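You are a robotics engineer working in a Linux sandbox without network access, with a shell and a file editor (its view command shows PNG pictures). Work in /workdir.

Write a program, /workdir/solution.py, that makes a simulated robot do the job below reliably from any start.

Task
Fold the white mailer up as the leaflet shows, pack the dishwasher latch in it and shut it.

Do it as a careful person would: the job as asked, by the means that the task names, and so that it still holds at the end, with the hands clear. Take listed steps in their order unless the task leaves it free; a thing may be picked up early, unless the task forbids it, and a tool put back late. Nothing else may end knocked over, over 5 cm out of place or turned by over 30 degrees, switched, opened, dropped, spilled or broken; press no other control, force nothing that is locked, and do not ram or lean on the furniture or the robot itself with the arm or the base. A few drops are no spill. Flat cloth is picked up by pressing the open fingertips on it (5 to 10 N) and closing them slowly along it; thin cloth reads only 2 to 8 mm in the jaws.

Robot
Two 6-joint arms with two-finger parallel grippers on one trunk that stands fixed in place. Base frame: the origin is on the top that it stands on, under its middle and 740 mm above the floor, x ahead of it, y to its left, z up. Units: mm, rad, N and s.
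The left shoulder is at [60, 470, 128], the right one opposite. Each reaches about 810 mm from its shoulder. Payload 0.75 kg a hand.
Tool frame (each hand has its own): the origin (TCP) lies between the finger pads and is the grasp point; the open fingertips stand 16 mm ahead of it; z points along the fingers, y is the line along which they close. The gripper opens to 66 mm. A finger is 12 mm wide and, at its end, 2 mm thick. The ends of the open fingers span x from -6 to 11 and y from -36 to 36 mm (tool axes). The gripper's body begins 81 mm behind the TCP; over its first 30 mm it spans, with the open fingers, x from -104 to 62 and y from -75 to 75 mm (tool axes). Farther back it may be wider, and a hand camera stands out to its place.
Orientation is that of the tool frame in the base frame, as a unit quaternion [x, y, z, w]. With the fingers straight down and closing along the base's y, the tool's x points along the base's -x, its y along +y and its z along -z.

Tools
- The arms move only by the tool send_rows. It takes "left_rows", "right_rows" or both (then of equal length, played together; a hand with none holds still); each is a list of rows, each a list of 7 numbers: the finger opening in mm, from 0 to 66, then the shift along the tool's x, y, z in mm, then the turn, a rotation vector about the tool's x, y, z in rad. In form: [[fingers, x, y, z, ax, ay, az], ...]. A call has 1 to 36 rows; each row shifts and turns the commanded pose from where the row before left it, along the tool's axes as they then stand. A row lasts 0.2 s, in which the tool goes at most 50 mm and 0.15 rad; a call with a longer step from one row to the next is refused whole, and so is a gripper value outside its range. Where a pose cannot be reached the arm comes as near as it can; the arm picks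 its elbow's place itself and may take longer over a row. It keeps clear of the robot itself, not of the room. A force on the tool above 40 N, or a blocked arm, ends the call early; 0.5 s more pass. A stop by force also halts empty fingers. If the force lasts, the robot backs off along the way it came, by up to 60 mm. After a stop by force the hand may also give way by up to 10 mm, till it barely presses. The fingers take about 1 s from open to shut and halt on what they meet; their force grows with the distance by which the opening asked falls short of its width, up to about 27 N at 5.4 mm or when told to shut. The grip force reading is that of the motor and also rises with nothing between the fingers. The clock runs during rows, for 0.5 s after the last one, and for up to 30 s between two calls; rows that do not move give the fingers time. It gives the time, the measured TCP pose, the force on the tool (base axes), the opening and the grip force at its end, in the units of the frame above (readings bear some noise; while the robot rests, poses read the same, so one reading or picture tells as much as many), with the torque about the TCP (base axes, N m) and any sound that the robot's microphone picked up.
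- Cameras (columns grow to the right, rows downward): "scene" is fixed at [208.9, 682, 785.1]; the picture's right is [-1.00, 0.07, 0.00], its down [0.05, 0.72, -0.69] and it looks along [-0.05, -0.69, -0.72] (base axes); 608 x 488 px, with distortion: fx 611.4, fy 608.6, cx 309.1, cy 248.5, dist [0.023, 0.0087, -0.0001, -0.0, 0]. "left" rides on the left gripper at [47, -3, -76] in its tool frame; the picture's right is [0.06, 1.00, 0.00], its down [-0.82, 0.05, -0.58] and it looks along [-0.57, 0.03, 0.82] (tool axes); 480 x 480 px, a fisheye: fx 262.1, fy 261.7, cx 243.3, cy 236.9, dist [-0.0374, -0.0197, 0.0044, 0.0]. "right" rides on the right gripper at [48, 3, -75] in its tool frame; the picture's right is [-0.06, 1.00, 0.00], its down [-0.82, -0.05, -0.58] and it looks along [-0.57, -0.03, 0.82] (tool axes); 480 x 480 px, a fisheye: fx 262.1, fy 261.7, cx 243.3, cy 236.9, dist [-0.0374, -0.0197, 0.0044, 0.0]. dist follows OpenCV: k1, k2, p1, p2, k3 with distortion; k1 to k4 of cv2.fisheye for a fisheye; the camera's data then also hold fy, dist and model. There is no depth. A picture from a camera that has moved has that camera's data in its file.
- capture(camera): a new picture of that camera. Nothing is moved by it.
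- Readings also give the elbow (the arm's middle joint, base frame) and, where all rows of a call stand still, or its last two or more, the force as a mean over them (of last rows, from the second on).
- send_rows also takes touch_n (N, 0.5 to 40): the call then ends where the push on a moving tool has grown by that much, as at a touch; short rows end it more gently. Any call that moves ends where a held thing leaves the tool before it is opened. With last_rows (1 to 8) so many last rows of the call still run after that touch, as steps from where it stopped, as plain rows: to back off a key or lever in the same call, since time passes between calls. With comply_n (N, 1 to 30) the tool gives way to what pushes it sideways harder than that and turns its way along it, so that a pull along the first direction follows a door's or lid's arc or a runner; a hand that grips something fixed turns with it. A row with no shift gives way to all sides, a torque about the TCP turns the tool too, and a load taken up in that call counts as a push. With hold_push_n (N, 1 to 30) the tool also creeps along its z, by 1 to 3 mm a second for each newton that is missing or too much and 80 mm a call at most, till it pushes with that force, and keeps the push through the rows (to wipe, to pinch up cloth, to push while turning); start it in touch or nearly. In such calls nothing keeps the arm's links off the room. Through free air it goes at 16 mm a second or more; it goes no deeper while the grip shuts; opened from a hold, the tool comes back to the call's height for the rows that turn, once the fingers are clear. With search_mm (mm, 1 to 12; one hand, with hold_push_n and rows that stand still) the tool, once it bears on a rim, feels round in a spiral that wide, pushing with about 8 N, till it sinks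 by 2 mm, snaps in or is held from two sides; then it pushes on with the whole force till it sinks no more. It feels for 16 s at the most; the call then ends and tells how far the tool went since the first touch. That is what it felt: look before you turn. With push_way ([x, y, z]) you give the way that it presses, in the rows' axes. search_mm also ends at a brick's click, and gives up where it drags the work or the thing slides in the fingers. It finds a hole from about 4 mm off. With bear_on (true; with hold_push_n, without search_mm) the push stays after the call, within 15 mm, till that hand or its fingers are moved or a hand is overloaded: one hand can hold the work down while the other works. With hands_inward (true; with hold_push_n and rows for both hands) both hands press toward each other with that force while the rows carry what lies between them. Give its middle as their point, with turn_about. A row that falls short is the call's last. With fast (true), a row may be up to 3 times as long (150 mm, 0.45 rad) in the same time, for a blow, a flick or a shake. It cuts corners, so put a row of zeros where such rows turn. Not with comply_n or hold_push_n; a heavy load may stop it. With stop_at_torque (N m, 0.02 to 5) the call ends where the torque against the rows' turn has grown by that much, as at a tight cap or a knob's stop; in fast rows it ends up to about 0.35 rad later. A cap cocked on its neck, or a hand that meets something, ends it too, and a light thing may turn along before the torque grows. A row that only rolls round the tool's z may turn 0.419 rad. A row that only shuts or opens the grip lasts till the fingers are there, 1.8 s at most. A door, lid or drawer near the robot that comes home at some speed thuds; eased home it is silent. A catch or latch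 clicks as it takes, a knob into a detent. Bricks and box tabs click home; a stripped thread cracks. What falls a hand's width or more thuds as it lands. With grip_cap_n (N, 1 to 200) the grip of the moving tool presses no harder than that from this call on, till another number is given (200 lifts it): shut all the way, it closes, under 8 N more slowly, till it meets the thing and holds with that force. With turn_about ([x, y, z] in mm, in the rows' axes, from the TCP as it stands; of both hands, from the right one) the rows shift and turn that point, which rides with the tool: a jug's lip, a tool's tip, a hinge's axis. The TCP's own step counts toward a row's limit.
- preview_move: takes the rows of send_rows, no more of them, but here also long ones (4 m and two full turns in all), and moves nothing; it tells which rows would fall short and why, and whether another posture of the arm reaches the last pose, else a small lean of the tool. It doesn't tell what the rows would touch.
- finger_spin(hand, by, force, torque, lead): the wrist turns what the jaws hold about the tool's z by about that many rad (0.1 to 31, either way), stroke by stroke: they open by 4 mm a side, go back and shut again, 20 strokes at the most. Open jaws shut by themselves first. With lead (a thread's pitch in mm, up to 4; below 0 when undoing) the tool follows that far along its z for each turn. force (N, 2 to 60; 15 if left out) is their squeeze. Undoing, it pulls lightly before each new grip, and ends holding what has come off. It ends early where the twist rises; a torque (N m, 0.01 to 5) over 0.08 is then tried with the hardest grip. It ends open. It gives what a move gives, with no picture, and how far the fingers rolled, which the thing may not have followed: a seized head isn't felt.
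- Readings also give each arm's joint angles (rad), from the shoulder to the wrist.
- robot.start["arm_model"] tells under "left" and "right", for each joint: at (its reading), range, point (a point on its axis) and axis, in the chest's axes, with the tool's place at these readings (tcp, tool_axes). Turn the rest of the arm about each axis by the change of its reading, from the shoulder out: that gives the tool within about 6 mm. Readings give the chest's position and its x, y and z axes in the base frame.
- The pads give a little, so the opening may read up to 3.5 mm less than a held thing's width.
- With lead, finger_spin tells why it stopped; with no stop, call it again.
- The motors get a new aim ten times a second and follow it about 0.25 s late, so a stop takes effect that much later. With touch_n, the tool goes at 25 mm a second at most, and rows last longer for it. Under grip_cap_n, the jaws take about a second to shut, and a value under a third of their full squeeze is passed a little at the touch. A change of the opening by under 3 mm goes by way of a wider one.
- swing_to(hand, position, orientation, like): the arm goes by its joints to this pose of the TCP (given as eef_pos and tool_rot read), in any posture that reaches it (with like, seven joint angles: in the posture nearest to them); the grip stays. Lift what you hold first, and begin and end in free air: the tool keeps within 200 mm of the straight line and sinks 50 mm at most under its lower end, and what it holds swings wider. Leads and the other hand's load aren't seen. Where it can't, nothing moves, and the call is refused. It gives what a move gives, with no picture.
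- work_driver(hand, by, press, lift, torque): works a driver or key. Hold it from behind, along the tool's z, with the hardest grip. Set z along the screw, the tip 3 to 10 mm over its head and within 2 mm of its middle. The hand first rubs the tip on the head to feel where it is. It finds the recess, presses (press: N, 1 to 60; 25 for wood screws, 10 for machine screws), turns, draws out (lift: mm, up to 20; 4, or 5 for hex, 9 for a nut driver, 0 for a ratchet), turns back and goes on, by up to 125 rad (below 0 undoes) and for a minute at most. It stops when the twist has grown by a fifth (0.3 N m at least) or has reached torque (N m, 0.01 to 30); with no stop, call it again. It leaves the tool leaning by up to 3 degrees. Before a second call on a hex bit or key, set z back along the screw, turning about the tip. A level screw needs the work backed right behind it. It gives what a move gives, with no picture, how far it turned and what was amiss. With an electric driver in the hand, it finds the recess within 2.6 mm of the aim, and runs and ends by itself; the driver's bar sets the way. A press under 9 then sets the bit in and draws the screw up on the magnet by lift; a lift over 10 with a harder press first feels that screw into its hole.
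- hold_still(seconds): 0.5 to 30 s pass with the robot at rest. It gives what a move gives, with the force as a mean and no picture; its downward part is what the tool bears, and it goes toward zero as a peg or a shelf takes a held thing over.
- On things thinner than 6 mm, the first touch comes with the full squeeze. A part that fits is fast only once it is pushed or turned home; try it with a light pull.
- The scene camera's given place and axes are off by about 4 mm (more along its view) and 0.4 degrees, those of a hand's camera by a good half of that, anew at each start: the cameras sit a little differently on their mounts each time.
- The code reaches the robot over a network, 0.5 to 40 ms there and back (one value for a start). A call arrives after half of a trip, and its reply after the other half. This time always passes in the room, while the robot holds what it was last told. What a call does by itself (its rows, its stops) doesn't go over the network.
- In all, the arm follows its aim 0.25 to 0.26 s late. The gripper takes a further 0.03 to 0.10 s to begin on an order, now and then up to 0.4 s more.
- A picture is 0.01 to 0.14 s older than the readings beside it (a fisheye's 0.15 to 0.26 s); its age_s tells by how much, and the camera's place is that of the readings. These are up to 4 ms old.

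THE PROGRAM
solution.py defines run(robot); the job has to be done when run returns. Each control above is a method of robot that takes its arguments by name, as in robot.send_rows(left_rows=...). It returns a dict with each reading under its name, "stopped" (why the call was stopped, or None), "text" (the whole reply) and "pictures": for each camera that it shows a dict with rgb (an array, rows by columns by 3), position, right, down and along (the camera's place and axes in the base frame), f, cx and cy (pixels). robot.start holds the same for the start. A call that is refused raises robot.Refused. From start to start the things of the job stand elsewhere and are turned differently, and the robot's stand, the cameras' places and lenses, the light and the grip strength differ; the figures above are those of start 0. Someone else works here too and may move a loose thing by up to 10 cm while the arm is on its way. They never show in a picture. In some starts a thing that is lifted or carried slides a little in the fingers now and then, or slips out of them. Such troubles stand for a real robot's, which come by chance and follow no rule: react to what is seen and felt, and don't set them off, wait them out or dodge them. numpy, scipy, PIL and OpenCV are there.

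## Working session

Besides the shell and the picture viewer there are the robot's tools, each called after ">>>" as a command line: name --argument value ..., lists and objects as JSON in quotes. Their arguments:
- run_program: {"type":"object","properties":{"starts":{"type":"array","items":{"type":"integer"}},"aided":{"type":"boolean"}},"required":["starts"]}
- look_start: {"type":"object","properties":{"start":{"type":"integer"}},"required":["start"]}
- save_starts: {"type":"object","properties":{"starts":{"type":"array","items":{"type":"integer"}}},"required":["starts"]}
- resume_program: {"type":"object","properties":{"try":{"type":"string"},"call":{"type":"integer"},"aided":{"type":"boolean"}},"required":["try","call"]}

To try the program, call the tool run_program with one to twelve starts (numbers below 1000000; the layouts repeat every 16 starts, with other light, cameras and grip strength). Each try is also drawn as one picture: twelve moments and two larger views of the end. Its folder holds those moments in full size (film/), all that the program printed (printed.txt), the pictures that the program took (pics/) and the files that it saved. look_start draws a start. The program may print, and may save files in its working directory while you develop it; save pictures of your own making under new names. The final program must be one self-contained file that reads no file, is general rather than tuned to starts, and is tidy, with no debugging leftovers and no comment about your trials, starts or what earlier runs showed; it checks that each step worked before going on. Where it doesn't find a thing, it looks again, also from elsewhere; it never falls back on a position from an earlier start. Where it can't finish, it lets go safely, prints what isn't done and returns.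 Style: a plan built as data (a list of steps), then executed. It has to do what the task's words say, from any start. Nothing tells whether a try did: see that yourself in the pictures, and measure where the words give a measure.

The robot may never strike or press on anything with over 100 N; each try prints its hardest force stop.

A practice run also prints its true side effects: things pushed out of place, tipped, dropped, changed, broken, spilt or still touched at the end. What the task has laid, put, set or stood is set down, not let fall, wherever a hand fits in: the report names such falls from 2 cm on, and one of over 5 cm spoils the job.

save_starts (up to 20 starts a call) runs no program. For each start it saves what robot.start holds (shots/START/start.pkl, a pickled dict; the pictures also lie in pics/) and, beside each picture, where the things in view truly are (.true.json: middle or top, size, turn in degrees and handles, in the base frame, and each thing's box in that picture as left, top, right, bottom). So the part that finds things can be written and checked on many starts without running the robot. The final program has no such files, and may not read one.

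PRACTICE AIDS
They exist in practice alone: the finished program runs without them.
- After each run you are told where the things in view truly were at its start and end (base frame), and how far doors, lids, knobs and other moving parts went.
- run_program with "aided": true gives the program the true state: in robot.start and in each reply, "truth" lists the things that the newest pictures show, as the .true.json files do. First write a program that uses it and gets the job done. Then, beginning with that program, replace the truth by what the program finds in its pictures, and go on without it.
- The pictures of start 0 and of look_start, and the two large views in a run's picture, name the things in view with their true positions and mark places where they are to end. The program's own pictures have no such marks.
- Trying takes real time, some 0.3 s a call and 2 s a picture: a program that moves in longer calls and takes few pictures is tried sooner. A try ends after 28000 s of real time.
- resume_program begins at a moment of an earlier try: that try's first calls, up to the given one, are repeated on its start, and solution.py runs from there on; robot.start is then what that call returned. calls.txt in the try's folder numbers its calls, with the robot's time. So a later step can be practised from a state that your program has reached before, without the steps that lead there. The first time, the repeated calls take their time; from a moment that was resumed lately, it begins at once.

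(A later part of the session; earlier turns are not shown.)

```bash
cd /workdir && sed -n 420,900p solution.py
```

```text
    return np.array(points), np.array(normals)


EDGE_POINTS, EDGE_NORMALS = flat_edges()
RIMS = {name: np.pad(along(panel.outline, 25)[0], ((0, 0), (0, 1))) + [0, 0, CARD / 2]
        for name, panel in PANELS.items()}


def frame(place):
    return np.array([place[0], place[1], 0.]), Rz(place[2])


def panel_frames(place, shape):
    frames = {None: frame(place)}
    for name, panel in PANELS.items():
        origin, axes = frames[panel.parent]
        R = rot(panel.axis * np.radians(shape.get(name, 0)))
        frames[name] = origin + axes @ (panel.hinge - R @ panel.hinge), axes @ R
    return frames


def mailer_points(place, shape):
    frames = panel_frames(place, shape)
    return np.vstack([rim @ frames[name][1].T + frames[name][0] for name, rim in RIMS.items()])


def mailer_faces(place, shape, eye, panels=PANELS):
    """The outline of each panel's face that is turned to the eye."""
    frames = panel_frames(place, shape)
    faces = []
    for name in panels:
        origin, axes = frames[name]
        points = RIMS[name] @ axes.T + origin
        faces.append(points + axes[:, 2] * CARD / 2 * np.sign((eye - points[0]) @ axes[:, 2]))
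    return faces


# ---------------------------------------------------------------- pictures

WORKTOP, BETWEEN_ARMS = ((-60, 480), (-480, 480)), ((-60, 480), (-320, 400))
LATCH, LATCH_HEIGHT = np.array([(35, 20), (-35, 20), (-35, -20), (35, -20.)]), 24
LEAFLET_DEPTH, LEAFLET_WIDTH, LEAFLET_HEIGHT, LEAFLET_LEAN = 96.5, 210, 265, 28  # depth and width from its middle
OPEN_FINGERS = [[*rim, (240, 440), (240, 480), (rim[0][0], 480)] for rim in (
    [(0, 205), (130, 175), (178, 168), (178, 225), (118, 400), (100, 415)],
    [(480, 205), (350, 175), (312, 168), (312, 225), (368, 400), (385, 415)])]  # pixels


def sample(image, pixels):
    pixels = np.float32(pixels)
    return cv2.remap(image, pixels[..., 0], pixels[..., 1], cv2.INTER_LINEAR)


class Shot:
    """A picture from a hand's camera, with its pixels sorted into card, wood and dark."""

    def __init__(self, arm, picture):
        self.arm, self.q, self.lens = arm, arm.q.copy(), picture
        p, R = forward(arm.hand, arm.q)
        axes = np.stack([picture['right'], picture['down'], picture['along']], 1)
        self.given = R.T @ (picture['position'] - p), R.T @ Rotation.from_matrix(axes).as_matrix()
        red, green, self.blue = cv2.split(cv2.GaussianBlur(np.float32(picture['rgb']), (0, 0), 0.7))
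        free = np.zeros(red.shape, np.uint8)
        cv2.circle(free, (int(picture['cx']), int(picture['cy'])), 262, 1, -1)
        cv2.fillPoly(free, np.int32(OPEN_FINGERS), 0)
        self.free = np.float32(free)
        warmth = np.log((red + 10) / (self.blue + 10))
        woody = (free > 0) & (warmth > 0.5) & (red > 80) & (green > 0.5 * red)
        warm = np.median(warmth[woody]) if woody.any() else 0.9
        pale = (free > 0) & (warmth < 0.4 * warm)
        self.light = green / (np.percentile(green[pale], 95) if pale.any() else 255)
        lit = self.free * np.clip((self.light - 0.3) / 0.08, 0, 1)
        brown = np.clip((warmth / warm - 0.6) / 0.2 + 0.5, 0, 1) * (red > 55) * (green > 0.5 * red)
        yellow = np.clip((218 - self.blue) / 12, 0, 1) * (green > 252)  # overexposed wood
        self.wood = self.free * np.maximum(brown, yellow)
        self.card = lit * (1 - self.wood)
        self.dark = (self.free - lit) * (1 - self.wood)

    def camera(self, offsets=None, mount=None):
        """Place and axes of the camera, by the arm's calibration or a trial one."""
        if offsets is None:
            offsets, mount = self.arm.offsets, self.arm.mount
        p, R = forward(self.arm.hand, self.q + offsets)
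        return p + R @ (self.given[0] + mount[:3]), R @ rot(mount[3:]) @ self.given[1]

    def project(self, points, camera):
        x, y, z = np.moveaxis((points - camera[0]) @ camera[1], -1, 0)
        r = np.hypot(x, y) + 1e-9
        angle = np.minimum(np.arctan2(r, z), 1.4)
        k = angle * np.polyval([*self.lens['dist'][3::-1], 1], angle ** 2) / r
        return np.stack([self.lens['f'] * x * k + self.lens['cx'], self.lens['fy'] * y * k + self.lens['cy']], -1)

    def from_above(self, image, xs, ys, z=0):
        """The image laid on a level grid; rows run along x."""
        x, y = np.meshgrid(xs, ys, indexing='ij')
        return sample(image, self.project(np.stack([x, y, np.full(x.shape, z)], -1), self.camera()))

    def covered(self, place, shape, panels=PANELS):
        """The pixels that these panels of the mailer cover."""
        camera, mask = self.camera(), np.zeros(self.free.shape, np.uint8)
        for face in mailer_faces(place, shape, camera[0], panels):
            cv2.fillPoly(mask, [np.int32(self.project(face, camera) * 16)], 1, shift=4)
        return mask

    def trunk(self):
        """The pixels that the robot's trunk covers."""
        camera, mask = self.camera(), np.zeros(self.free.shape, np.uint8)
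        radii = self.lens['f'] * POLE_RADII / np.linalg.norm(POLE - camera[0], axis=1)
        for pixel, radius in zip(self.project(POLE, camera), radii):
            cv2.circle(mask, tuple(map(int, pixel)), int(1.1 * radius), 1, -1)
        return mask

    def ground(self):
        """x and y of the point at table height that each pixel looks at."""
        v, u = np.indices(self.free.shape)
        a, b = (u - self.lens['cx']) / self.lens['f'], (v - self.lens['cy']) / self.lens['fy']
        r = np.hypot(a, b) + 1e-9
        angles = np.linspace(0, 1.4, 100)
        angle = np.interp(r, angles * np.polyval([*self.lens['dist'][3::-1], 1], angles ** 2), angles)
        p, R = self.camera()
        rays = np.stack([a / r * np.sin(angle), b / r * np.sin(angle), np.cos(angle)], -1) @ R.T
        reach = p[2] / np.maximum(-rays[..., 2], 1e-3)
        return p[0] + rays[..., 0] * reach, p[1] + rays[..., 1] * reach


def search(shot, evidence, outlines, cell, z, yaws, zone=WORKTOP):
    """Where in the zone the outlines best have evidence inside and none round them: (share, place)."""
    xs, ys = (np.arange(low, high, cell) for low, high in zone)
    half = int(max(np.linalg.norm(outline, axis=1).max() for outline in outlines) / cell) + 5
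    grid = shot.from_above(evidence, *(np.pad(v, half, 'reflect', reflect_type='odd') for v in (xs, ys)), z)
    best = (-1, None)
    for yaw in yaws:
        inside = np.zeros((2 * half + 1,) * 2, np.uint8)
        for outline in outlines:
            cv2.fillPoly(inside, [np.int32(((outline @ Rz(yaw)[:2, :2].T)[:, ::-1] / cell + half) * 16)], 1, shift=4)
        kernel = np.ones((7, 7), np.uint8)
        band, ring = inside - 0.8 * cv2.erode(inside, kernel), cv2.dilate(inside, kernel) - inside
        template = np.float32(band / band.sum() - ring / ring.sum()) / 2
        _, share, _, (j, i) = cv2.minMaxLoc(cv2.matchTemplate(grid, template, cv2.TM_CCORR))
        if share > best[0]:
            best = share, Place(xs[i], ys[j], yaw)
    return best


def search_blank(shot):
    return search(shot, shot.card - shot.wood, [panel.outline for panel in PANELS.values()], 6., CARD,
                  range(-90, 270, 5))


def search_latch(shot, near=None, within=110, ignored=0, levels=(0.7, 0.9)):
    """The latch's body, darker than one of the levels: anywhere on the table or, more finely, near a place."""
    candidate = (1 - shot.wood) * (1 - (shot.trunk() | ignored))
    evidences = [shot.free * (2 * candidate * np.clip((level - shot.light) / 0.1, 0, 1) - 1) for level in levels]
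    if near is None:
        grid = 3., LATCH_HEIGHT / 2, range(-135, 45, 10), BETWEEN_ARMS
    else:
        grid = 1.5, LATCH_HEIGHT, range(-135, 45, 3), [(v - within, v + within) for v in near[:2]]
    return max(search(shot, evidence, [LATCH], *grid) for evidence in evidences)


def leaflet_face(y, height):
    """A point on the printed face of the leaflet's stand, in its own frame; below height 0, on the table before it."""
    return [height * (np.tan(np.radians(LEAFLET_LEAN)) if height > 0 else 1) - LEAFLET_DEPTH, y, max(height, 0)]


def leaflet_points(place):
    origin, axes = frame(place)
    face = [leaflet_face(y, height) for y in np.linspace(-1, 1, 15) * LEAFLET_WIDTH
            for height in np.linspace(0, LEAFLET_HEIGHT, 10)]
    return face @ axes.T + origin


def search_leaflet(shots, hidden, margin):
    """The leaflet's stand, where its foot and lower corners have paper within and table without; or None."""
    sides = [[leaflet_face(y, inward) for y in range(-200, 201, 50)]
             + [leaflet_face(s * (LEAFLET_WIDTH - inward), height) for s in (1, -1) for height in (15, 30, 45)]
             for inward in (margin, -margin)]
    origins = np.pad(np.mgrid[350:650:margin, -300:300:margin].reshape(2, -1).T, ((0, 0), (0, 1)))[:, None]
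    yaws = np.arange(-40, 41, margin / 3)
    shares = np.zeros((len(yaws), len(origins)))
    for share, yaw in zip(shares, yaws):
        within, without = (origins + side @ Rz(yaw).T for side in sides)
        share[:] = np.max([sample(shot.card * (1 - mask), shot.project(within, shot.camera()))
                           * sample(shot.wood, shot.project(without, shot.camera()))
                           for shot, mask in zip(shots, hidden)], 0).mean(1)
    i, j = np.nonzero(shares > shares.max() - 0.03)
    return Place(*origins[j, 0, :2].mean(0), yaws[i].mean()) if shares.max() > 0.55 else None


def table_edge(shots, near):
    """x of the table's far edge, or of the near one behind the shoulders; None if it is not seen."""
    xs, ys = -np.arange(30., 220) if near else np.arange(180., 520), np.arange(-400., 300, 10)
    ends = []
    for shot in shots:
        wood, free = (shot.from_above(image, xs, ys) for image in (shot.wood, shot.free))
        wood = cv2.blur(wood, (1, 15))
        fall = (wood[:-16] - wood[16:]) * (cv2.erode(free, np.ones((31, 1)))[8:-8] > 0.9)
        beyond = np.cumsum(wood[::-1], 0)[::-1][16:]
        ends += [xs[8 + i] for j, i in enumerate(fall.argmax(0)) if fall[i, j] > 0.7 and beyond[i, j] < 20]
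    ends = np.array(ends)
    agreeing = max((ends[abs(ends - end) < 5] for end in ends), key=len, default=[])
    return np.median(agreeing) if len(agreeing) >= 20 else None


Sighting = namedtuple('Sighting', 'shot camera weight')


def sight_blank(shot, guesses, ignored):
    """The camera's pose in the flat blank's frame, fitted to the blank's edges; None if they are not seen."""
    brightness = np.log(shot.blue + 25)
    clear = shot.free - cv2.dilate(cv2.morphologyEx(shot.dark, cv2.MORPH_OPEN, np.ones((13, 13))), np.ones((5, 5)))
    clear *= 1 - cv2.dilate(ignored, np.ones((17, 17)))
    nudges = np.diag([0.1] * 3 + [0.001] * 3)
    damping = np.diag([1 / 6] * 3 + [25] * 3) ** 2

    def moved(camera, step):
        return rot(step[3:]) @ camera[0] + step[:3], rot(step[3:]) @ camera[1]

    def refine(camera, reaches):
        for reach in reaches:
            pixels = shot.project(EDGE_POINTS, camera)
            t = shot.project(EDGE_POINTS + np.cross(EDGE_NORMALS, [0, 0, 0.5]), camera) - pixels
            normal = np.stack([-t[:, 1], t[:, 0]], 1) / (np.linalg.norm(t, axis=1)[:, None] + 1e-9)
            outward = shot.project(EDGE_POINTS + EDGE_NORMALS / 2, camera) - pixels
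            normal *= np.sign((normal * outward).sum(1))[:, None]
            spacing = 0.5 if reach < 6 else 1
            offsets = np.arange(-reach - 1, reach + 1.01, spacing)
            line = pixels[:, None] + normal[:, None] * offsets[:, None]
            profile = sample(brightness if reach > 3 else shot.blue, line)
            fall = (profile[:, :-2] - profile[:, 2:]) / (2 * spacing) * (sample(clear, line[:, 1:-1]) > 0.9)
            if reach <= 3:
                fall /= profile.mean(1)[:, None] + 25
            liking = np.minimum(fall, 0.25) * np.exp(-0.5 * (offsets[1:-1] / reach) ** 2) + 0.05 * fall
            k = np.clip(liking.argmax(1), 1, fall.shape[1] - 2)
            before, peak, after = (fall[np.arange(len(k)), k + d] for d in (-1, 0, 1))
            curvature = np.minimum(before - 2 * peak + after, -1e-6)
            edge = offsets[k + 1] + spacing * np.clip((before - after) / 2 / curvature, -1, 1)
            visible = sample(clear, pixels[None])[0] > 0.9
            found = visible & (peak > 0.06)
            J = np.stack([((shot.project(EDGE_POINTS, moved(camera, d)) - pixels) * normal).sum(1) / d.sum()
                          for d in nudges], 1)
            step = np.zeros(6)
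            for n in range(6):
                weight = found / (1 + ((edge - J @ step) / (0.3 * reach * 0.8 ** n + 0.2)) ** 2) ** 1.5
                information = J.T @ (J * weight[:, None]) + damping
                step = np.linalg.solve(information, J.T @ (weight * edge))
            camera = moved(camera, step)
        return (found & (abs(edge - J @ step) < 1)).sum(), visible.sum(), camera, information

    p, R = shot.camera()
    starts = []
    for origin, axes in map(frame, guesses):
        camera = axes.T @ (p - origin), axes.T @ R
        starts += [moved(camera, np.array([0, 0, z, a, b, 0])) for z, a, b in
                   ((0, 0, 0), (0, 0.05, 0), (0, -0.05, 0), (0, 0, 0.05), (0, 0, -0.05), (12, 0, 0), (-12, 0, 0))]
    rough = max((refine(camera, (24, 16, 10, 6, 4, 4)) for camera in starts), key=lambda fit: fit[0])
    hits, visible, camera, information = refine(rough[2], (4, 3, 2, 2))
    if hits < max(100, 0.55 * visible):
        return None
    spread = 16 * np.linalg.inv(information) + np.diag([0.5] * 3 + [0.002] * 3) ** 2
    return Sighting(shot, camera, np.linalg.cholesky(np.linalg.inv(spread)).T)


def calibrate(arms, series, places):
    """Set the arms' offsets so that each series of sightings agrees on where the blank lay.

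    Gives those places and the misfit of each sighting.
    """
    prior = np.tile([0.025] * 6 + [2.5] * 3 + [0.004] * 3, 2)

    def misfits(x):
        rows = []
        for sightings, (origin, axes) in zip(series, map(frame, x[24:].reshape(-1, 3))):
            for shot, (p, R), weight in sightings:
                own = x[:12] if shot.arm.hand == 'left' else x[12:24]
                eye, eye_axes = shot.camera(own[:6], own[6:])
                turn = axes.T @ eye_axes @ R.T
                rows.append(weight @ np.r_[axes.T @ (eye - origin) - turn @ p, cv2.Rodrigues(turn)[0].ravel()])
        return np.array(rows)

    start = np.concatenate([np.r_[arms[hand].offsets, arms[hand].mount] for hand in SIDE] + places)
    x = least_squares(lambda x: np.r_[misfits(x).ravel(), x[:24] / prior], start, loss='soft_l1', f_scale=2,
                      x_scale=np.r_[prior, [5, 5, 1] * len(places)], max_nfev=12).x
    for hand, own in zip(SIDE, (x[:12], x[12:24])):
        arms[hand].offsets, arms[hand].mount = own[:6], own[6:]
    return [Place(*place) for place in x[24:].reshape(-1, 3)], np.linalg.norm(misfits(x), axis=1)


# ---------------------------------------------------------------- following the folded mailer
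# A state is the mailer's place followed by the angles of HINGES.

HINGES = list(PANELS)[1:]


def panel_map():
    """The number of the panel at each square millimetre of the flat blank, whose middle is at (300, 300)."""
    numbers = np.full((600, 600), 255, np.uint8)
    for number, panel in enumerate(PANELS.values()):
        cv2.fillPoly(numbers, [np.int32((panel.outline[:, ::-1] + 300) * 16)], number, shift=4)
    return numbers


def panel_edges():
    """Points on the panels' outlines, their outward normals, their panels, and the panels joined there."""
    rows = []
    for number, panel in enumerate(PANELS.values()):
        for p, t in zip(*along(panel.outline, 6)):
            p, n = p + t, np.array([t[1], -t[0]])
            rows.append([*p, CARD / 2, *n, 0, number, PANEL_MAP[tuple(np.int32(p + 1.5 * n + 300.5))]])
    rows = np.array(rows)
    return rows[:, :3], rows[:, 3:6], np.int32(rows[:, 6]), np.int32(rows[:, 7])


def lineage(name):
    return [] if name is None else [name] + lineage(PANELS[name].parent)


PANEL_MAP = panel_map()
OUTLINE, OUTWARD, OWNER, NEIGHBOUR = panel_edges()
TURNS_WITH = np.array([[hinge in lineage(name) for hinge in HINGES] for name in PANELS])


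def split(state):
    return Place(*state[:3]), dict(zip(HINGES, state[3:]))


def own_length(pixels, normal, length):
    """Edges that fall on each other in the picture share their length, so that no pixel counts twice."""
    tangent = normal[:, ::-1] * [1, -1]
    across, apart = (d @ pixels.T - (d * pixels).sum(1)[:, None] for d in (normal, tangent))
    overlap = np.clip(1 - abs(apart) / (6 * length + 1e-9), 0, 1) * np.clip(1.5 - abs(across) / 2, 0, 1)
    return length / np.maximum((overlap * (abs(normal @ normal.T) > 0.9)).sum(1), 1)


class Silhouette:
    """A picture prepared for comparing with states of the mailer."""

    def __init__(self, shot, far_edge):
        self.shot, self.camera = shot, shot.camera()
        x, y = shot.ground()
        self.grey = (1 - shot.wood) * np.clip((shot.light - 0.17) / 0.08, 0, 1)
        bright = np.clip((shot.light - 0.65) / 0.1, 0, 1)
        # Only against the bare table is everything pale surely the mailer.
        table = (x > -50) & (x < far_edge - 4) & (abs(y) < 560) & (np.hypot(x + 30, y) > 90)
        self.evidence = np.float32(shot.free * np.where(table, 2 * self.grey - 1, np.where(
            x > 100, 0.6 * bright * self.grey - shot.wood - 0.1, self.grey - 1)))
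        self.brightness = np.log(shot.blue + 25)

    def overlap(self, state):
        return self.evidence[self.shot.covered(*split(state)) > 0].sum()

    def agreement(self, state):
        """The pixels in and round the mailer's outline that bear the state out, and those that speak against it."""
        mask = self.shot.covered(*split(state))
        inside, around = self.evidence[mask > 0], self.evidence[cv2.dilate(mask, np.ones((31, 31))) > mask]
        return inside.clip(0).sum(), around.clip(0).sum() - inside.clip(None, 0).sum()

    def edges(self, state, reach):
        """For each edge point in sight: how strong the best edge near it is, how many pixels off it lies,
        and how the point moves toward it with the state."""
        frames = list(panel_frames(*split(state)).values())[1:]
        origins, axes = (np.array(part) for part in zip(*frames))
        eye = np.einsum('kji,kj->ki', axes, self.camera[0] - origins)

        def first_hit(points):
            """The share of the way from the eye to each point at which each panel is met."""
            rays = np.einsum('kji,nj->kni', axes, points - self.camera[0], optimize=True)
            share = (CARD / 2 - eye[:, 2:]) / (rays[..., 2] + 1e-9)
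            cell = np.int32(np.clip(eye[:, None, :2] + share[..., None] * rays[..., :2] + 300.5, 0, 599))
            on_panel = PANEL_MAP[cell[..., 0], cell[..., 1]] == np.arange(len(axes))[:, None]
            return np.where(on_panel, share, np.inf).min(0)

        facing = axes[:, :, 2] * np.sign(eye[:, 2:] - CARD / 2)
        points = origins[OWNER] + np.einsum('nij,nj->ni', axes[OWNER], OUTLINE) + facing[OWNER] * CARD / 2
        outward = np.einsum('nij,nj->ni', axes[OWNER], OUTWARD)
        pixels = self.shot.project(points, self.camera)
        slopes = np.stack([self.shot.project(points + d, self.camera) - pixels for d in np.eye(3)], -1)
        t = np.einsum('nij,nj->ni', slopes, np.cross(outward, axes[OWNER, :, 2]))
        normal = np.stack([-t[:, 1], t[:, 0]], 1) / (np.linalg.norm(t, axis=1)[:, None] + 1e-9)
        across = np.einsum('ni,nij->nj', normal, slopes)
        sign = np.sign((across * outward).sum(1))[:, None]
        normal, across = normal * sign, across * sign
        bent = (NEIGHBOUR == 255) | (abs((facing[OWNER] * facing[NEIGHBOUR % 255]).sum(1)) < 0.87)
        seen = bent & (first_hit(points) > 0.99) & (sample(self.shot.free, pixels[None])[0] > 0.9)
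        beyond = across / (across ** 2).sum(1)[:, None]
        rim = np.isinf(first_hit(points + 3 * beyond))
        thick = np.isfinite(first_hit(points - 3 * beyond))
        keep = seen & (thick | ~rim)
        points, pixels, normal, across, rim, t = (a[keep] for a in (points, pixels, normal, across, rim, t))

        offsets = np.arange(-reach - 2, reach + 2.1, 0.5)
        line = pixels[:, None] + normal[:, None] * offsets[:, None]
        grey, brightness, free = (sample(image, line) for image in (self.grey, self.brightness, self.shot.free))
        step = (brightness[:, :-6] - brightness[:, 6:]) / 0.3
        step = np.where(rim[:, None], 0.6 * (grey[:, :-6] - grey[:, 6:]) + 0.4 * np.tanh(step),
                        0.6 * np.tanh(abs(step)))
        step = step * (free[:, :-6] * free[:, 6:] > 0.9)
        offsets = offsets[3:-3]
        best = (step * np.exp(-0.5 * (offsets / reach) ** 2)).argmax(1)
        near = np.maximum(step - 0.8 * step[np.arange(len(best)), best][:, None], 0)
        near = near * (abs(offsets - offsets[best, None]) < 2.1)
        offset = (near @ offsets) / (near.sum(1) + 1e-9)
        strength = np.maximum(step[np.arange(len(best)), best], 0)

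        pivots = origins[1:] + np.einsum('kij,kj->ki', axes[1:], [PANELS[name].hinge for name in HINGES])
        spins = np.einsum('kij,kj->ki', axes[1:], [PANELS[name].axis for name in HINGES])
        moment = np.cross(points, across)
        turning = moment @ spins.T - across @ np.cross(spins, pivots).T
        J = np.c_[across[:, :2], np.radians(np.cross(points - origins[0], across)[:, 2]),
                  np.radians(turning) * TURNS_WITH[OWNER[keep]]]
        return strength, offset, J, own_length(pixels, normal, np.linalg.norm(t, axis=1)), rim


def fit_state(views, guess, spread, reaches):
    state = guess
    for reach in reaches:
        strength, offset, J, length, _ = (np.concatenate(part) for part in zip(*(v.edges(state, reach) for v in views)))
        step = np.zeros(len(state))
        for n in range(5):
            weight = strength ** 2 * length / (1 + ((offset - J @ step) / (0.5 * reach * 0.75 ** n + 0.4)) ** 2) ** 1.5
            stiffness = 4 / spread ** 2
            step = np.linalg.solve(J.T @ (J * weight[:, None]) + np.diag(stiffness),
                                   J.T @ (weight * offset) + stiffness * (guess - state))
        state = state + step
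    return state


def score(views, state):
    strength, offset, _, length, rim = (np.concatenate(part) for part in zip(*(v.edges(state, 1.5) for v in views)))
    support = strength * np.exp(-0.5 * (offset / 1.5) ** 2)
    return sum(view.overlap(state) for view in views) + 40 * (support - np.where(rim, 0.4, 0.2)) @ length


def likeness(views, state):
    pro, contra = np.sum([view.agreement(state) for view in views], 0)
    return pro / (pro + contra + 100)


def track(shots, far_edge, place, expected, before):
    """The mailer's place and shape, near the one expected or the one before; None if it is not seen."""
    views = [Silhouette(shot, far_edge) for shot in shots]
    expected, before = (np.array([*place, *(shape.get(name, 0) for name in HINGES)]) for shape in (expected, before))
    folding = abs(expected - before) > 0.01

    def settle(starts, loose):
        spread = np.where(loose, 25, np.where(abs(before) > 15, 6, 2.5))
        spread[:3] = 20, 20, 10
        guesses = [np.r_[start, (before + (expected - before) * share)[3:]]
                   for start in starts for share in ((1, 0.5, 0) if folding.any() else (1,))]
        state = max((fit_state(views, guess, spread, (12, 8, 5, 3, 2)) for guess in guesses),
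                    key=lambda s: score(views, s))
        for i in np.flatnonzero(loose):
            trials = [np.r_[state[:i], angle, state[i + 1:]] for angle in (state[i], *range(0, 141, 7))]
            state = max(trials, key=lambda trial: score(views, trial) - 0.35 * abs(trial[i] - expected[i]))
        return fit_state(views, np.where(loose, state, np.r_[state[:3], before[3:]]), spread, (4, 3, 2, 2))

    state = settle([place], folding)
    if likeness(views, state) < 0.88:  # the mailer has been moved, or its lid bent
        shifts = np.mgrid[-150:151:20, -150:151:20, -20:21:20].reshape(3, -1).T
        starts = sorted(place + shifts, key=lambda start: -sum(v.overlap(np.r_[start, expected[3:]]) for v in views))
        loose = folding | np.r_[[False] * 3, np.array(HINGES) == 'lid']
        state = max(state, settle([state[:3], *starts[:3]], loose), key=lambda s: score(views, s))
    return split(state) if likeness(views, state) > 0.78 else None


# ---------------------------------------------------------------- looking and handling

EYE = (47, 0, -76)  # the camera, in tool axes
SIGHT = np.array([-0.2, 0, 0.98])  # a line of sight that passes clear of the fingers
# tilt, azimuth from the arm's own heading, roll and distance, for the left hand
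CALIBRATION_VIEWS = [(0, 0, 0, 310), (20, 0, 45, 310), (40, -45, 90, 230), (40, -45, 135, 230), (55, -45, 90, 310),
                     (55, -45, 0, 310), (55, -45, -45, 310), (55, -45, -90, 310), (20, -45, -135, 230),
                     (0, -90, -90, 310)]
SECOND_VIEWS = [(55, 0, 90, 310), (40, -15, 135, 230), (40, -45, 90, 230), (55, -45, 0, 310), (20, -45, -135, 230)]
# tilt, azimuth and distance of the left hand's views between the steps, the best first
LOOKOUTS = [(36, -125, 400), (40, -110, 390), (46, -95, 380), (52, -80, 370), (58, -70, 380)]


def view(target, R, distance):
    return Pose(target - distance * R @ SIGHT, R, OPEN, at=EYE)
```

```bash
cd /workdir && sed -n 900,1330p solution.py
```

```text
class Job:
    """What is known of the scene, and moves in the mailer's frame.

    Steps are written for the + side, whose 'near' hand is the left one; with side -1 they are mirrored.
    """

    def __init__(self, robot):
        self.robot, self.arms = robot, Arms(robot)
        self.place = self.latch = self.leaflet = self.leaflet_home = None
        self.edge = self.edge_x = None  # the table's edge at which the front wall is folded: 'far' or 'near'
        self.shape, self.expected, self.side = {}, {}, 1
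        self.series, self.places, self.last_shots = [], [], []

    def hand(self, role):
        return 'left' if (role == 'near') == (self.side > 0) else 'right'

    def name(self, panel):
        """The panel's full name; one that comes in a pair is taken on the near side."""
        return panel if panel in PANELS else panel + ('+' if self.side > 0 else '-')

    def angle(self, panel):
        return self.shape.get(self.name(panel), 0)

    def folded(self, folds):
        """The present shape with these folds at their usual angles."""
        return {**self.shape, **{self.name(panel): fold.usual for panel, fold in folds.items()}}

    def far_edge(self):
        return self.edge_x if self.edge == 'far' else self.leaflet.x - LEAFLET_DEPTH - 30

    def lies_at(self, place, tolerance):
        return np.all(abs(np.subtract(self.place, place)) < tolerance)

    def world(self, pose, place=None):
        origin, axes = frame(place or self.place)
        return (pose if self.side > 0 else pose.mirrored()).turned(axes).shifted(*origin)

    def go(self, speed=120, **paths):
        self.arms.move(speed, **{self.hand(role): list(map(self.world, path)) for role, path in paths.items()})

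    def swing_hand(self, hand, path):
        obstacles = [mailer_points(self.place, shape) for shape in (self.shape, self.expected) if self.place]
        obstacles += [leaflet_points(self.leaflet)] if self.leaflet else []
        self.arms.swing(hand, path, np.vstack([np.zeros((0, 3)), *obstacles]))

    def in_reach(self, hand, pose):
        postures = [q for q in inverse(hand, pose.tcp, pose.R) if leeway(q) > 0.1 and q[2] > 0.45]
        if postures and self.leaflet:
            centres, radii = hull(hand, postures[0], OPEN)
            return (cdist(centres, leaflet_points(self.leaflet)).min(1) - radii).min() > 35
        return bool(postures)

    def stand_aside(self, hand):
        self.swing_hand(hand, [Pose([260, 400 * SIDE[hand], 260], tool(0, 0, 0), OPEN)])

    def swing(self, **paths):
        for role, path in paths.items():
            self.swing_hand(self.hand(role), list(map(self.world, path)))

    def carry(self, speed, goal, **poses):
        """Take the mailer to the goal with the hands at these poses on it."""
        way = [Place(*np.add(self.place, np.subtract(goal, self.place) * share)) for share in (0.25, 0.5, 0.75, 1)]
        self.arms.move(speed, **{self.hand(role): [self.world(pose, place) for place in way]
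                                 for role, pose in poses.items()})
        self.place = goal

    def hold_down(self, role, pose, force=25):
        """From just above, touch the mailer and press on it; less hard if the arm would come too near the trunk."""
        arm = self.arms.arm[self.hand(role)]
        self.go(**{role: [pose.shifted(z=12)]})
        for share in (1, 0.75, 0.5):
            if not arm.pose.push.any():
                self.go(30, **{role: [pose.pressing(2), pose.pressing(force * share)]})
        require(abs(arm.miss()[2]) < 9 and arm.pose.push.any(), 'the holding hand missed its spot')

    def gap(self, role):
        return self.arms.arm[self.hand(role)].gap

    def shots(self, *hands):
        self.arms.wait(0.5)
        return [Shot(self.arms.arm[hand], self.robot.capture(camera=hand)['pictures'][hand]) for hand in hands]

    def to_lookouts(self, skip=0):
        for hand in (self.hand('near'), self.hand('far')):
            target = np.array([self.place.x - 20, self.place.y, 25])
            turn = -35 * (self.place.x < 60)  # between the shoulders the mailer is seen more from the front
            views = [view(target, tool(tilt, SIDE[hand] * (azimuth + turn), SIDE[hand] * -135), distance)
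                     for tilt, azimuth, distance in LOOKOUTS]
            views = [pose for pose in views if self.in_reach(hand, pose)]
            require(views, f'the {hand} hand has no view of the mailer')
            self.swing_hand(hand, [views[skip % len(views)]])

    def look(self, folds=None):
        """Measure the mailer's place and shape and check the folds; if anything is amiss, look from elsewhere."""
        before, troubles = self.shape, ['the mailer is not seen']
        for attempt in range(3):
            self.to_lookouts(attempt)
            self.last_shots = self.shots(*SIDE)
            found = track(self.last_shots, self.far_edge(), self.place, self.expected, before)
            if found:
                self.place, self.shape = found
                troubles = [f'the {panel} panel rests at {self.angle(panel):.0f} degrees'
                            for panel, fold in (folds or {}).items() if not fold.least < self.angle(panel) < fold.most]
            if not troubles:
                break
        self.expected = self.shape
        require(not troubles, ', '.join(troubles))

    def back_off(self):
        """Let go of whatever is held and draw both hands out along their fingers and up, as far as they reach."""
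        self.arms.settle()
        for hand, arm in self.arms.arm.items():
            self.arms.set_grip(hand, min(OPEN, arm.gap + 14) if arm.gap > 0.7 else 0)
            out = -35 * arm.pose.R[:, 2]
            for shift, ceiling in ((out, 170), (out, 170), ((0, 0, 35), 100), ((0, 0, 35), 100)):
                if arm.pose.p[2] < ceiling:
                    try:
                        self.arms.move(60, **{hand: [arm.pose.shifted(*shift)]})
                    except Failed:
                        self.arms.settle()


# ---------------------------------------------------------------- finding the things

def calibration_series(job, views):
    """Sight the flat blank from many postures of each arm, and calibrate the arms on it."""
    for hand, s in SIDE.items():
        job.stand_aside(OTHER[hand])
        for tilt, azimuth, roll, distance in views:
            origin, axes = frame(job.place)
            target = origin - 20 * axes[:, 0]
            x, y, _ = target - shoulder(hand)
            pose = view(target, tool(tilt, np.degrees(np.arctan2(y, x)) + s * azimuth, s * roll), distance)
            if job.in_reach(hand, pose):
                try:
                    job.swing_hand(hand, [pose])
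                except Failed:
                    job.arms.settle()
                    continue
                add_sightings(job, job.shots(hand))
    job.to_lookouts()
    misfits = add_sightings(job, job.shots(*SIDE))
    require(len(misfits) and (misfits > 7).sum() < 3, 'the pictures of the blank disagree')


def add_sightings(job, shots):
    misfits = np.array([])
    for shot in shots:
        known = sum(sighting.shot.arm is shot.arm for sighting in sum(job.series, []))
        raised = FRONT if job.angle('front') > FRONT['front'].least else []
        ignored = shot.covered(job.place, job.shape, raised) | shot.covered(job.place, {}, raised)
        sighting = sight_blank(shot, [job.place] + [search_blank(shot)[1]] * (known < 3), ignored)
        if sighting:
            job.series[-1].append(sighting)
            job.places, misfits = calibrate(job.arms.arm, job.series, job.places)
            job.place = job.places[-1]
    return misfits


def survey(job, attempt):
    """Pictures of the whole table from high up; each attempt looks from elsewhere."""
    x, y, tilt = [(240, 230, -15), (240, 140, -10), (200, 320, -5)][attempt % 3]
    for hand in sorted(SIDE, key=lambda hand: job.arms.arm[hand].pose.p[1] * SIDE[hand]):
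        job.swing_hand(hand, [Pose([x, y * SIDE[hand], 310], tool(tilt, 0, 0), OPEN)])
    return job.shots(*SIDE)


def find_leaflet(job, margin=6):
    shots = []
    for attempt in (1, 0, 2):
        shots += survey(job, attempt)
        seen = search_leaflet(shots, [shot.covered(job.place, job.shape) for shot in shots], margin)
        if seen:
            job.leaflet = seen
            return
    raise Failed('the leaflet is not seen')


def find_mailer(job):
    for attempt in range(3):
        shots = survey(job, attempt)
        share, job.place = max(map(search_blank, shots))
        if share > 0.4:
            break
    require(share > 0.4, 'the blank is not seen')
    job.series, job.places = [[]], [job.place]
    add_sightings(job, shots)
    job.edge = 'near' if job.place.yaw > 90 else 'far'  # the blank's front wall faces the edge
    if job.edge == 'near':
        find_leaflet(job, margin=15)
    calibration_series(job, CALIBRATION_VIEWS)
    shots += [sighting.shot for sighting in job.series[0][-2:]]
    for attempt in range(1, 4):
        job.edge_x = table_edge(shots, job.edge == 'near')
        if job.edge_x:
            break
        shots += survey(job, attempt)
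    require(job.edge_x, 'no edge of the table is in reach')
    job.latch = None if job.leaflet else max(map(search_latch, shots))[1]  # the leaflet's drawings look like it


LATCH_SPOT, BETWEEN_HANDS = Place(70, 245, -45), Place(310, 0, 0)
UPRIGHT = (0, 0)
LEANS = [UPRIGHT] + [(along, across) for along in (30, -30) for across in (0, 13, -13)]


def over_latch(place, z, gap, lean=UPRIGHT):
    """Astride the latch, leaning along it and across it."""
    along, across = lean
    R = Rz(place.yaw) @ Ry(along) @ Rx(across) @ tool(0, 0, 0)
    return Pose([place.x, place.y, z + abs(across) / 4], R, gap)


def latch_grip(job, hand, goal):
    """Which way round and with what lean the hand takes the latch: upright, unless something is in its way."""
    posts = [(shoulder(hand) * [1, 1, share], 95) for share in (0, 0.5, 0.75, 1)]
    posts += zip(POLE, POLE_RADII)
    posts += [(point, 5) for point in mailer_points(job.place, job.shape)]
    centres, radii = map(np.array, zip(*posts))

    def crowding(grip):
        place, lean = grip
        total = 0.3 * abs(lean[0]) + 0.5 * abs(lean[1]) + 0.01 * abs(place.yaw - goal.yaw)
        for pose in (over_latch(at, z, OPEN, lean) for at, z in ((place, 9), (place, 110), (goal, 9))):
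            q = max(inverse(hand, pose.tcp, pose.R), key=leeway, default=None)
            if q is None or leeway(q) < 0.05:
                return np.inf
            balls, sizes = hull(hand, q, OPEN)
            total += np.maximum(0, sizes + 8 - (cdist(balls, centres) - radii).min(1)).sum()
        return total

    places = [job.latch._replace(yaw=job.latch.yaw + turn) for turn in (0, 180, -180)]
    grips = [(place, lean) for place in places if -195 < place.yaw * SIDE[hand] < 55 for lean in LEANS]
    return min(grips, key=crowding)


def latch_in_box(job):
    return max(search_latch(shot, job.place, 25, levels=(0.45, 0.57, 0.7))[0] for shot in job.last_shots) > 0.36


def latch_on_table(job, shots, near=None):
    """Where the latch lies beside the mailer, whose shaded walls may look as dark; None if it is not seen."""
    share, seen = max(search_latch(shot, near, ignored=shot.covered(job.place, job.shape) if job.shape else 0)
                      for shot in shots)
    return seen if share > 0.42 else None


def latch_still_there(job, hand):
    """Looks down at the latch and notes where it is now."""
    last, seen = job.latch, latch_on_table(job, job.shots(hand), job.latch)
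    turn = seen and (seen.yaw - last.yaw + 90) % 180 - 90
    job.latch = seen and seen._replace(yaw=last.yaw + turn)
    return seen and np.hypot(seen.x - last.x, seen.y - last.y) < 15 and abs(turn) < 20


Errand = namedtuple('Errand', 'hand lean goal')


def hover_over_latch(job, spot):
    """Bring a hand close over the latch, wherever that now lies. The right hand can only pass it on to the left."""
    for attempt in range(8):
        if not job.latch:
            job.latch = latch_on_table(job, survey(job, attempt))
            continue
        hand, goal = ('left', spot) if job.latch.y > -40 else ('right', BETWEEN_HANDS)
        job.latch, lean = latch_grip(job, hand, goal)
        job.stand_aside(OTHER[hand])
        try:
            job.swing_hand(hand, [over_latch(job.latch, z, OPEN, lean) for z in (110, 9)])
        except Failed:
            job.latch = None
            raise
        if latch_still_there(job, hand):
            above = over_latch(job.latch, 110, OPEN, lean)
            job.arms.move(80, **{hand: [above.shifted(z=-65)]})
            if latch_still_there(job, hand):
                return Errand(hand, lean, goal)
            job.arms.move(**{hand: [above]})
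    raise Failed('the latch is not seen')


def fetch_latch(job, spot=LATCH_SPOT):
    """Carry the latch, low over the table, to a clear spot, and end there with it in the upright left hand."""
    for _ in range(TRIES):
        hand, lean, goal = hover_over_latch(job, spot)
        job.arms.move(60, **{hand: [over_latch(job.latch, z, OPEN, lean) for z in (35, 9)]})
        job.arms.move(**{hand: [over_latch(job.latch, 9, 0, lean)]})
        for speed, place in ((60, job.latch), (80, goal)):
            job.arms.move(speed, **{hand: [over_latch(place, 22, 0, lean)]})
            require_latch_held(job, hand)
        if hand == 'left' and lean == UPRIGHT:
            return
        set_latch_down(job, goal, hand, lean)
    raise Failed('the left hand cannot take the latch upright')


def set_latch_down(job, spot, hand='left', lean=UPRIGHT):
    job.arms.move(30, **{hand: [over_latch(spot, 9, 0, lean)]})
    require_latch_held(job, hand)
    job.latch = spot
    job.arms.move(80, **{hand: [over_latch(spot, z, OPEN, lean) for z in (9, 110)]})


def require_latch_held(job, hand='left'):
    require(33 < job.arms.arm[hand].gap < 45, 'the latch is not in the fingers')


# ---------------------------------------------------------------- the steps

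def put_latch_aside(job, spot):
    """The hands work low over the table, so the latch has to lie out of their way."""
    if not (job.latch and abs(job.latch.x - spot.x) < 40 and abs(job.latch.y - spot.y) < 40):
        fetch_latch(job, spot)
        set_latch_down(job, spot)


def carry_leaflet(job, home):
    """Both hands take the leaflet's stand by its side edges, and carry it farther off or back home."""
    def follow(speed, *stages):
        job.arms.move(speed, **{hand: [holding(hand, *stage) for stage in stages] for hand in SIDE})

    def holding(hand, place, gap, out=0, up=0):
        origin, axes = frame(place)
        pose = Pose(leaflet_face(LEAFLET_WIDTH - 10, 170), Ry(LEAFLET_LEAN) @ tool(85, -90, 0), gap, at=(0, 0, 0))
        pose = pose.shifted(0, out, up)
        return (pose if hand == 'left' else pose.mirrored()).turned(axes).shifted(*origin)

    find_leaflet(job)
    start, job.leaflet_home = job.leaflet, job.leaflet_home or job.leaflet
    goal = job.leaflet_home if home else Place(max(start.x, 575), start.y, 0)
    for hand in SIDE:
        job.swing_hand(hand, [holding(hand, place, OPEN, out) for place, out in ((start, 65), (start, 0), (goal, 65))])
    follow(60, (start, OPEN))
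    follow(60, (start, 0))
    follow(50, (start, 0, 0, 8), (goal, 0, 0, 8), (goal, 0, 0, -2))
    job.leaflet = goal
    follow(60, (goal, OPEN, 0, -2), (goal, OPEN, 65))
    find_leaflet(job)
    require(np.all(abs(np.subtract(job.leaflet, goal)) < (20, 25, 8)), 'the leaflet did not come along')


def slide_to_edge(job):
    """Both hands press on the blank and slide it till the front wall overhangs the table's edge."""
    def both(z=0, force=0):
        return {role: [pose.shifted(z=z).pressing(force)] for role, pose in tips.items()}

    if job.edge == 'far':
        shift = np.clip(-130 - job.place.y, 0, 55)  # keeps the right hand away from its own shoulder
        tip = Pose([30, 110, 4], tool(15, -90, -90))
        tips = dict(near=tip.shifted(y=shift), far=tip.mirrored().shifted(y=shift))
        way = [Place(job.edge_x - np.interp(job.edge_x, [260, 410], [58, 88]), -165, 0)]
        tolerance = (10, 30, 7)
    else:  # between the trunk and the left shoulder
        tip = Pose([176, 95, 4], tool(18, -90, -90))
        tips = dict(near=tip.turned(Rz(180)), far=tip.mirrored().turned(Rz(180)))
        way = [job.place._replace(y=150), Place(job.edge_x + 60, 150, 180)]
        tolerance = (8, 16, 6)
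    job.swing(**both(70))
    job.go(80, **both(6))
    job.go(30, **both(force=8))
    for goal in way:
        beyond = Place(*np.add(goal, 0.1 * np.subtract(goal, job.place)))  # the tips slip a little on the card
        job.carry(40, beyond, **{role: pose.pressing(8) for role, pose in tips.items()})
    job.go(30, **both(4))
    job.go(**both(70))
    job.place = goal
    job.look()
    require(job.lies_at(goal, tolerance), 'the blank did not come along')


def refine_calibration(job, views):
    job.series, job.places = [job.series[0], []], [job.places[0], job.place]
    calibration_series(job, views)


def fold_front(job):
    """One hand holds the base down, a finger of the other goes under the overhang and lifts it."""
    def under(angle, reach=42, force=0, tilt=35):
        R = tool(tilt, 180, 90)
        x, z = [56.5, 1.5] + reach * heading(angle) - 1.5 * heading(angle + 90)
        fx, fz = force * heading(angle + 90)
        return Pose([x, 25, z], R, 36, [fx, 0, fz], finger(R, [1, 0, 0], 36))

    holder = Pose([-22, -48, 4], tool(25, 42, 180), OPEN)
    job.swing(far=[holder.shifted(z=86), holder], near=[under(50, 95, tilt=25), under(-15, 62, tilt=46), under(90)])
    job.hold_down('far', holder)
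    job.go(near=[under(12, 64, tilt=42)])
    job.go(40, near=[under(-12, 62, tilt=46), under(-18, 43, tilt=46)])
    job.go(60, near=[under(0, force=2, tilt=46), under(15, force=5, tilt=46), under(30, force=6, tilt=45),
                     *(under(angle, force=7) for angle in range(50, 146, 15)), under(148, force=10)])
    job.arms.wait(25)
    job.go(60, near=[under(angle) for angle in range(140, 60, -15)])
    job.go(near=[under(55, 70), under(65, 100, tilt=20)],
           far=[holder.shifted(z=6), holder.shifted(z=86), holder.shifted(-38, -152, 116)])


def front_grip(angle, reach=36, gap=0, y=22):
    """Astride the front wall, which stands at this angle, with the TCP `reach` up from its hinge."""
    x, z = [56.5, 1.5] + reach * heading(angle)
    return Pose([x, y, z], tool(90 - angle, 180, 90), gap, at=(0, 0, 0))


def turn_front_up(job):
    """At the near edge, which only one hand reaches, the jaws take the overhang and turn it up."""
    def grip(angle, reach=40, gap=0):
        return front_grip(angle, reach, gap, y=-50)

    start = job.angle('front')
    taking = grip(start, gap=40).but(R=grip(max(start, 25)).R)
    before = taking.shifted(*-50 * taking.R[:, 2])
    job.stand_aside('right')
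    job.swing(near=[grip(70, 130, 40), before, taking, *map(grip, (60, 100, 143))])
    job.go(near=[before.shifted(z=60)])
    job.go(60, near=[before, taking])
    job.go(40, near=[grip(max(start, 25))])
    job.go(60, near=[grip(angle).pressing(4) for angle in (*range(40, 140, 15), 143) if angle > start])
    job.arms.wait(25)
    job.go(60, near=[grip(angle) for angle in (130, 115, 100, 85)])
    job.go(near=[grip(85, gap=38), grip(85, 110, 38)])


def side_grip(reach=36, gap=0, x=19):
    """Astride the finished side wall."""
    return Pose([x, 90, reach + 4], tool(0, -90, -90), gap, at=(0, 0, 0))


def rolled(pose, angle, y, rise):
    """The pose turned about a line on the table that runs along x."""
    return pose.shifted(y=-y).turned(Rx(angle)).shifted(y=y, z=rise)
```

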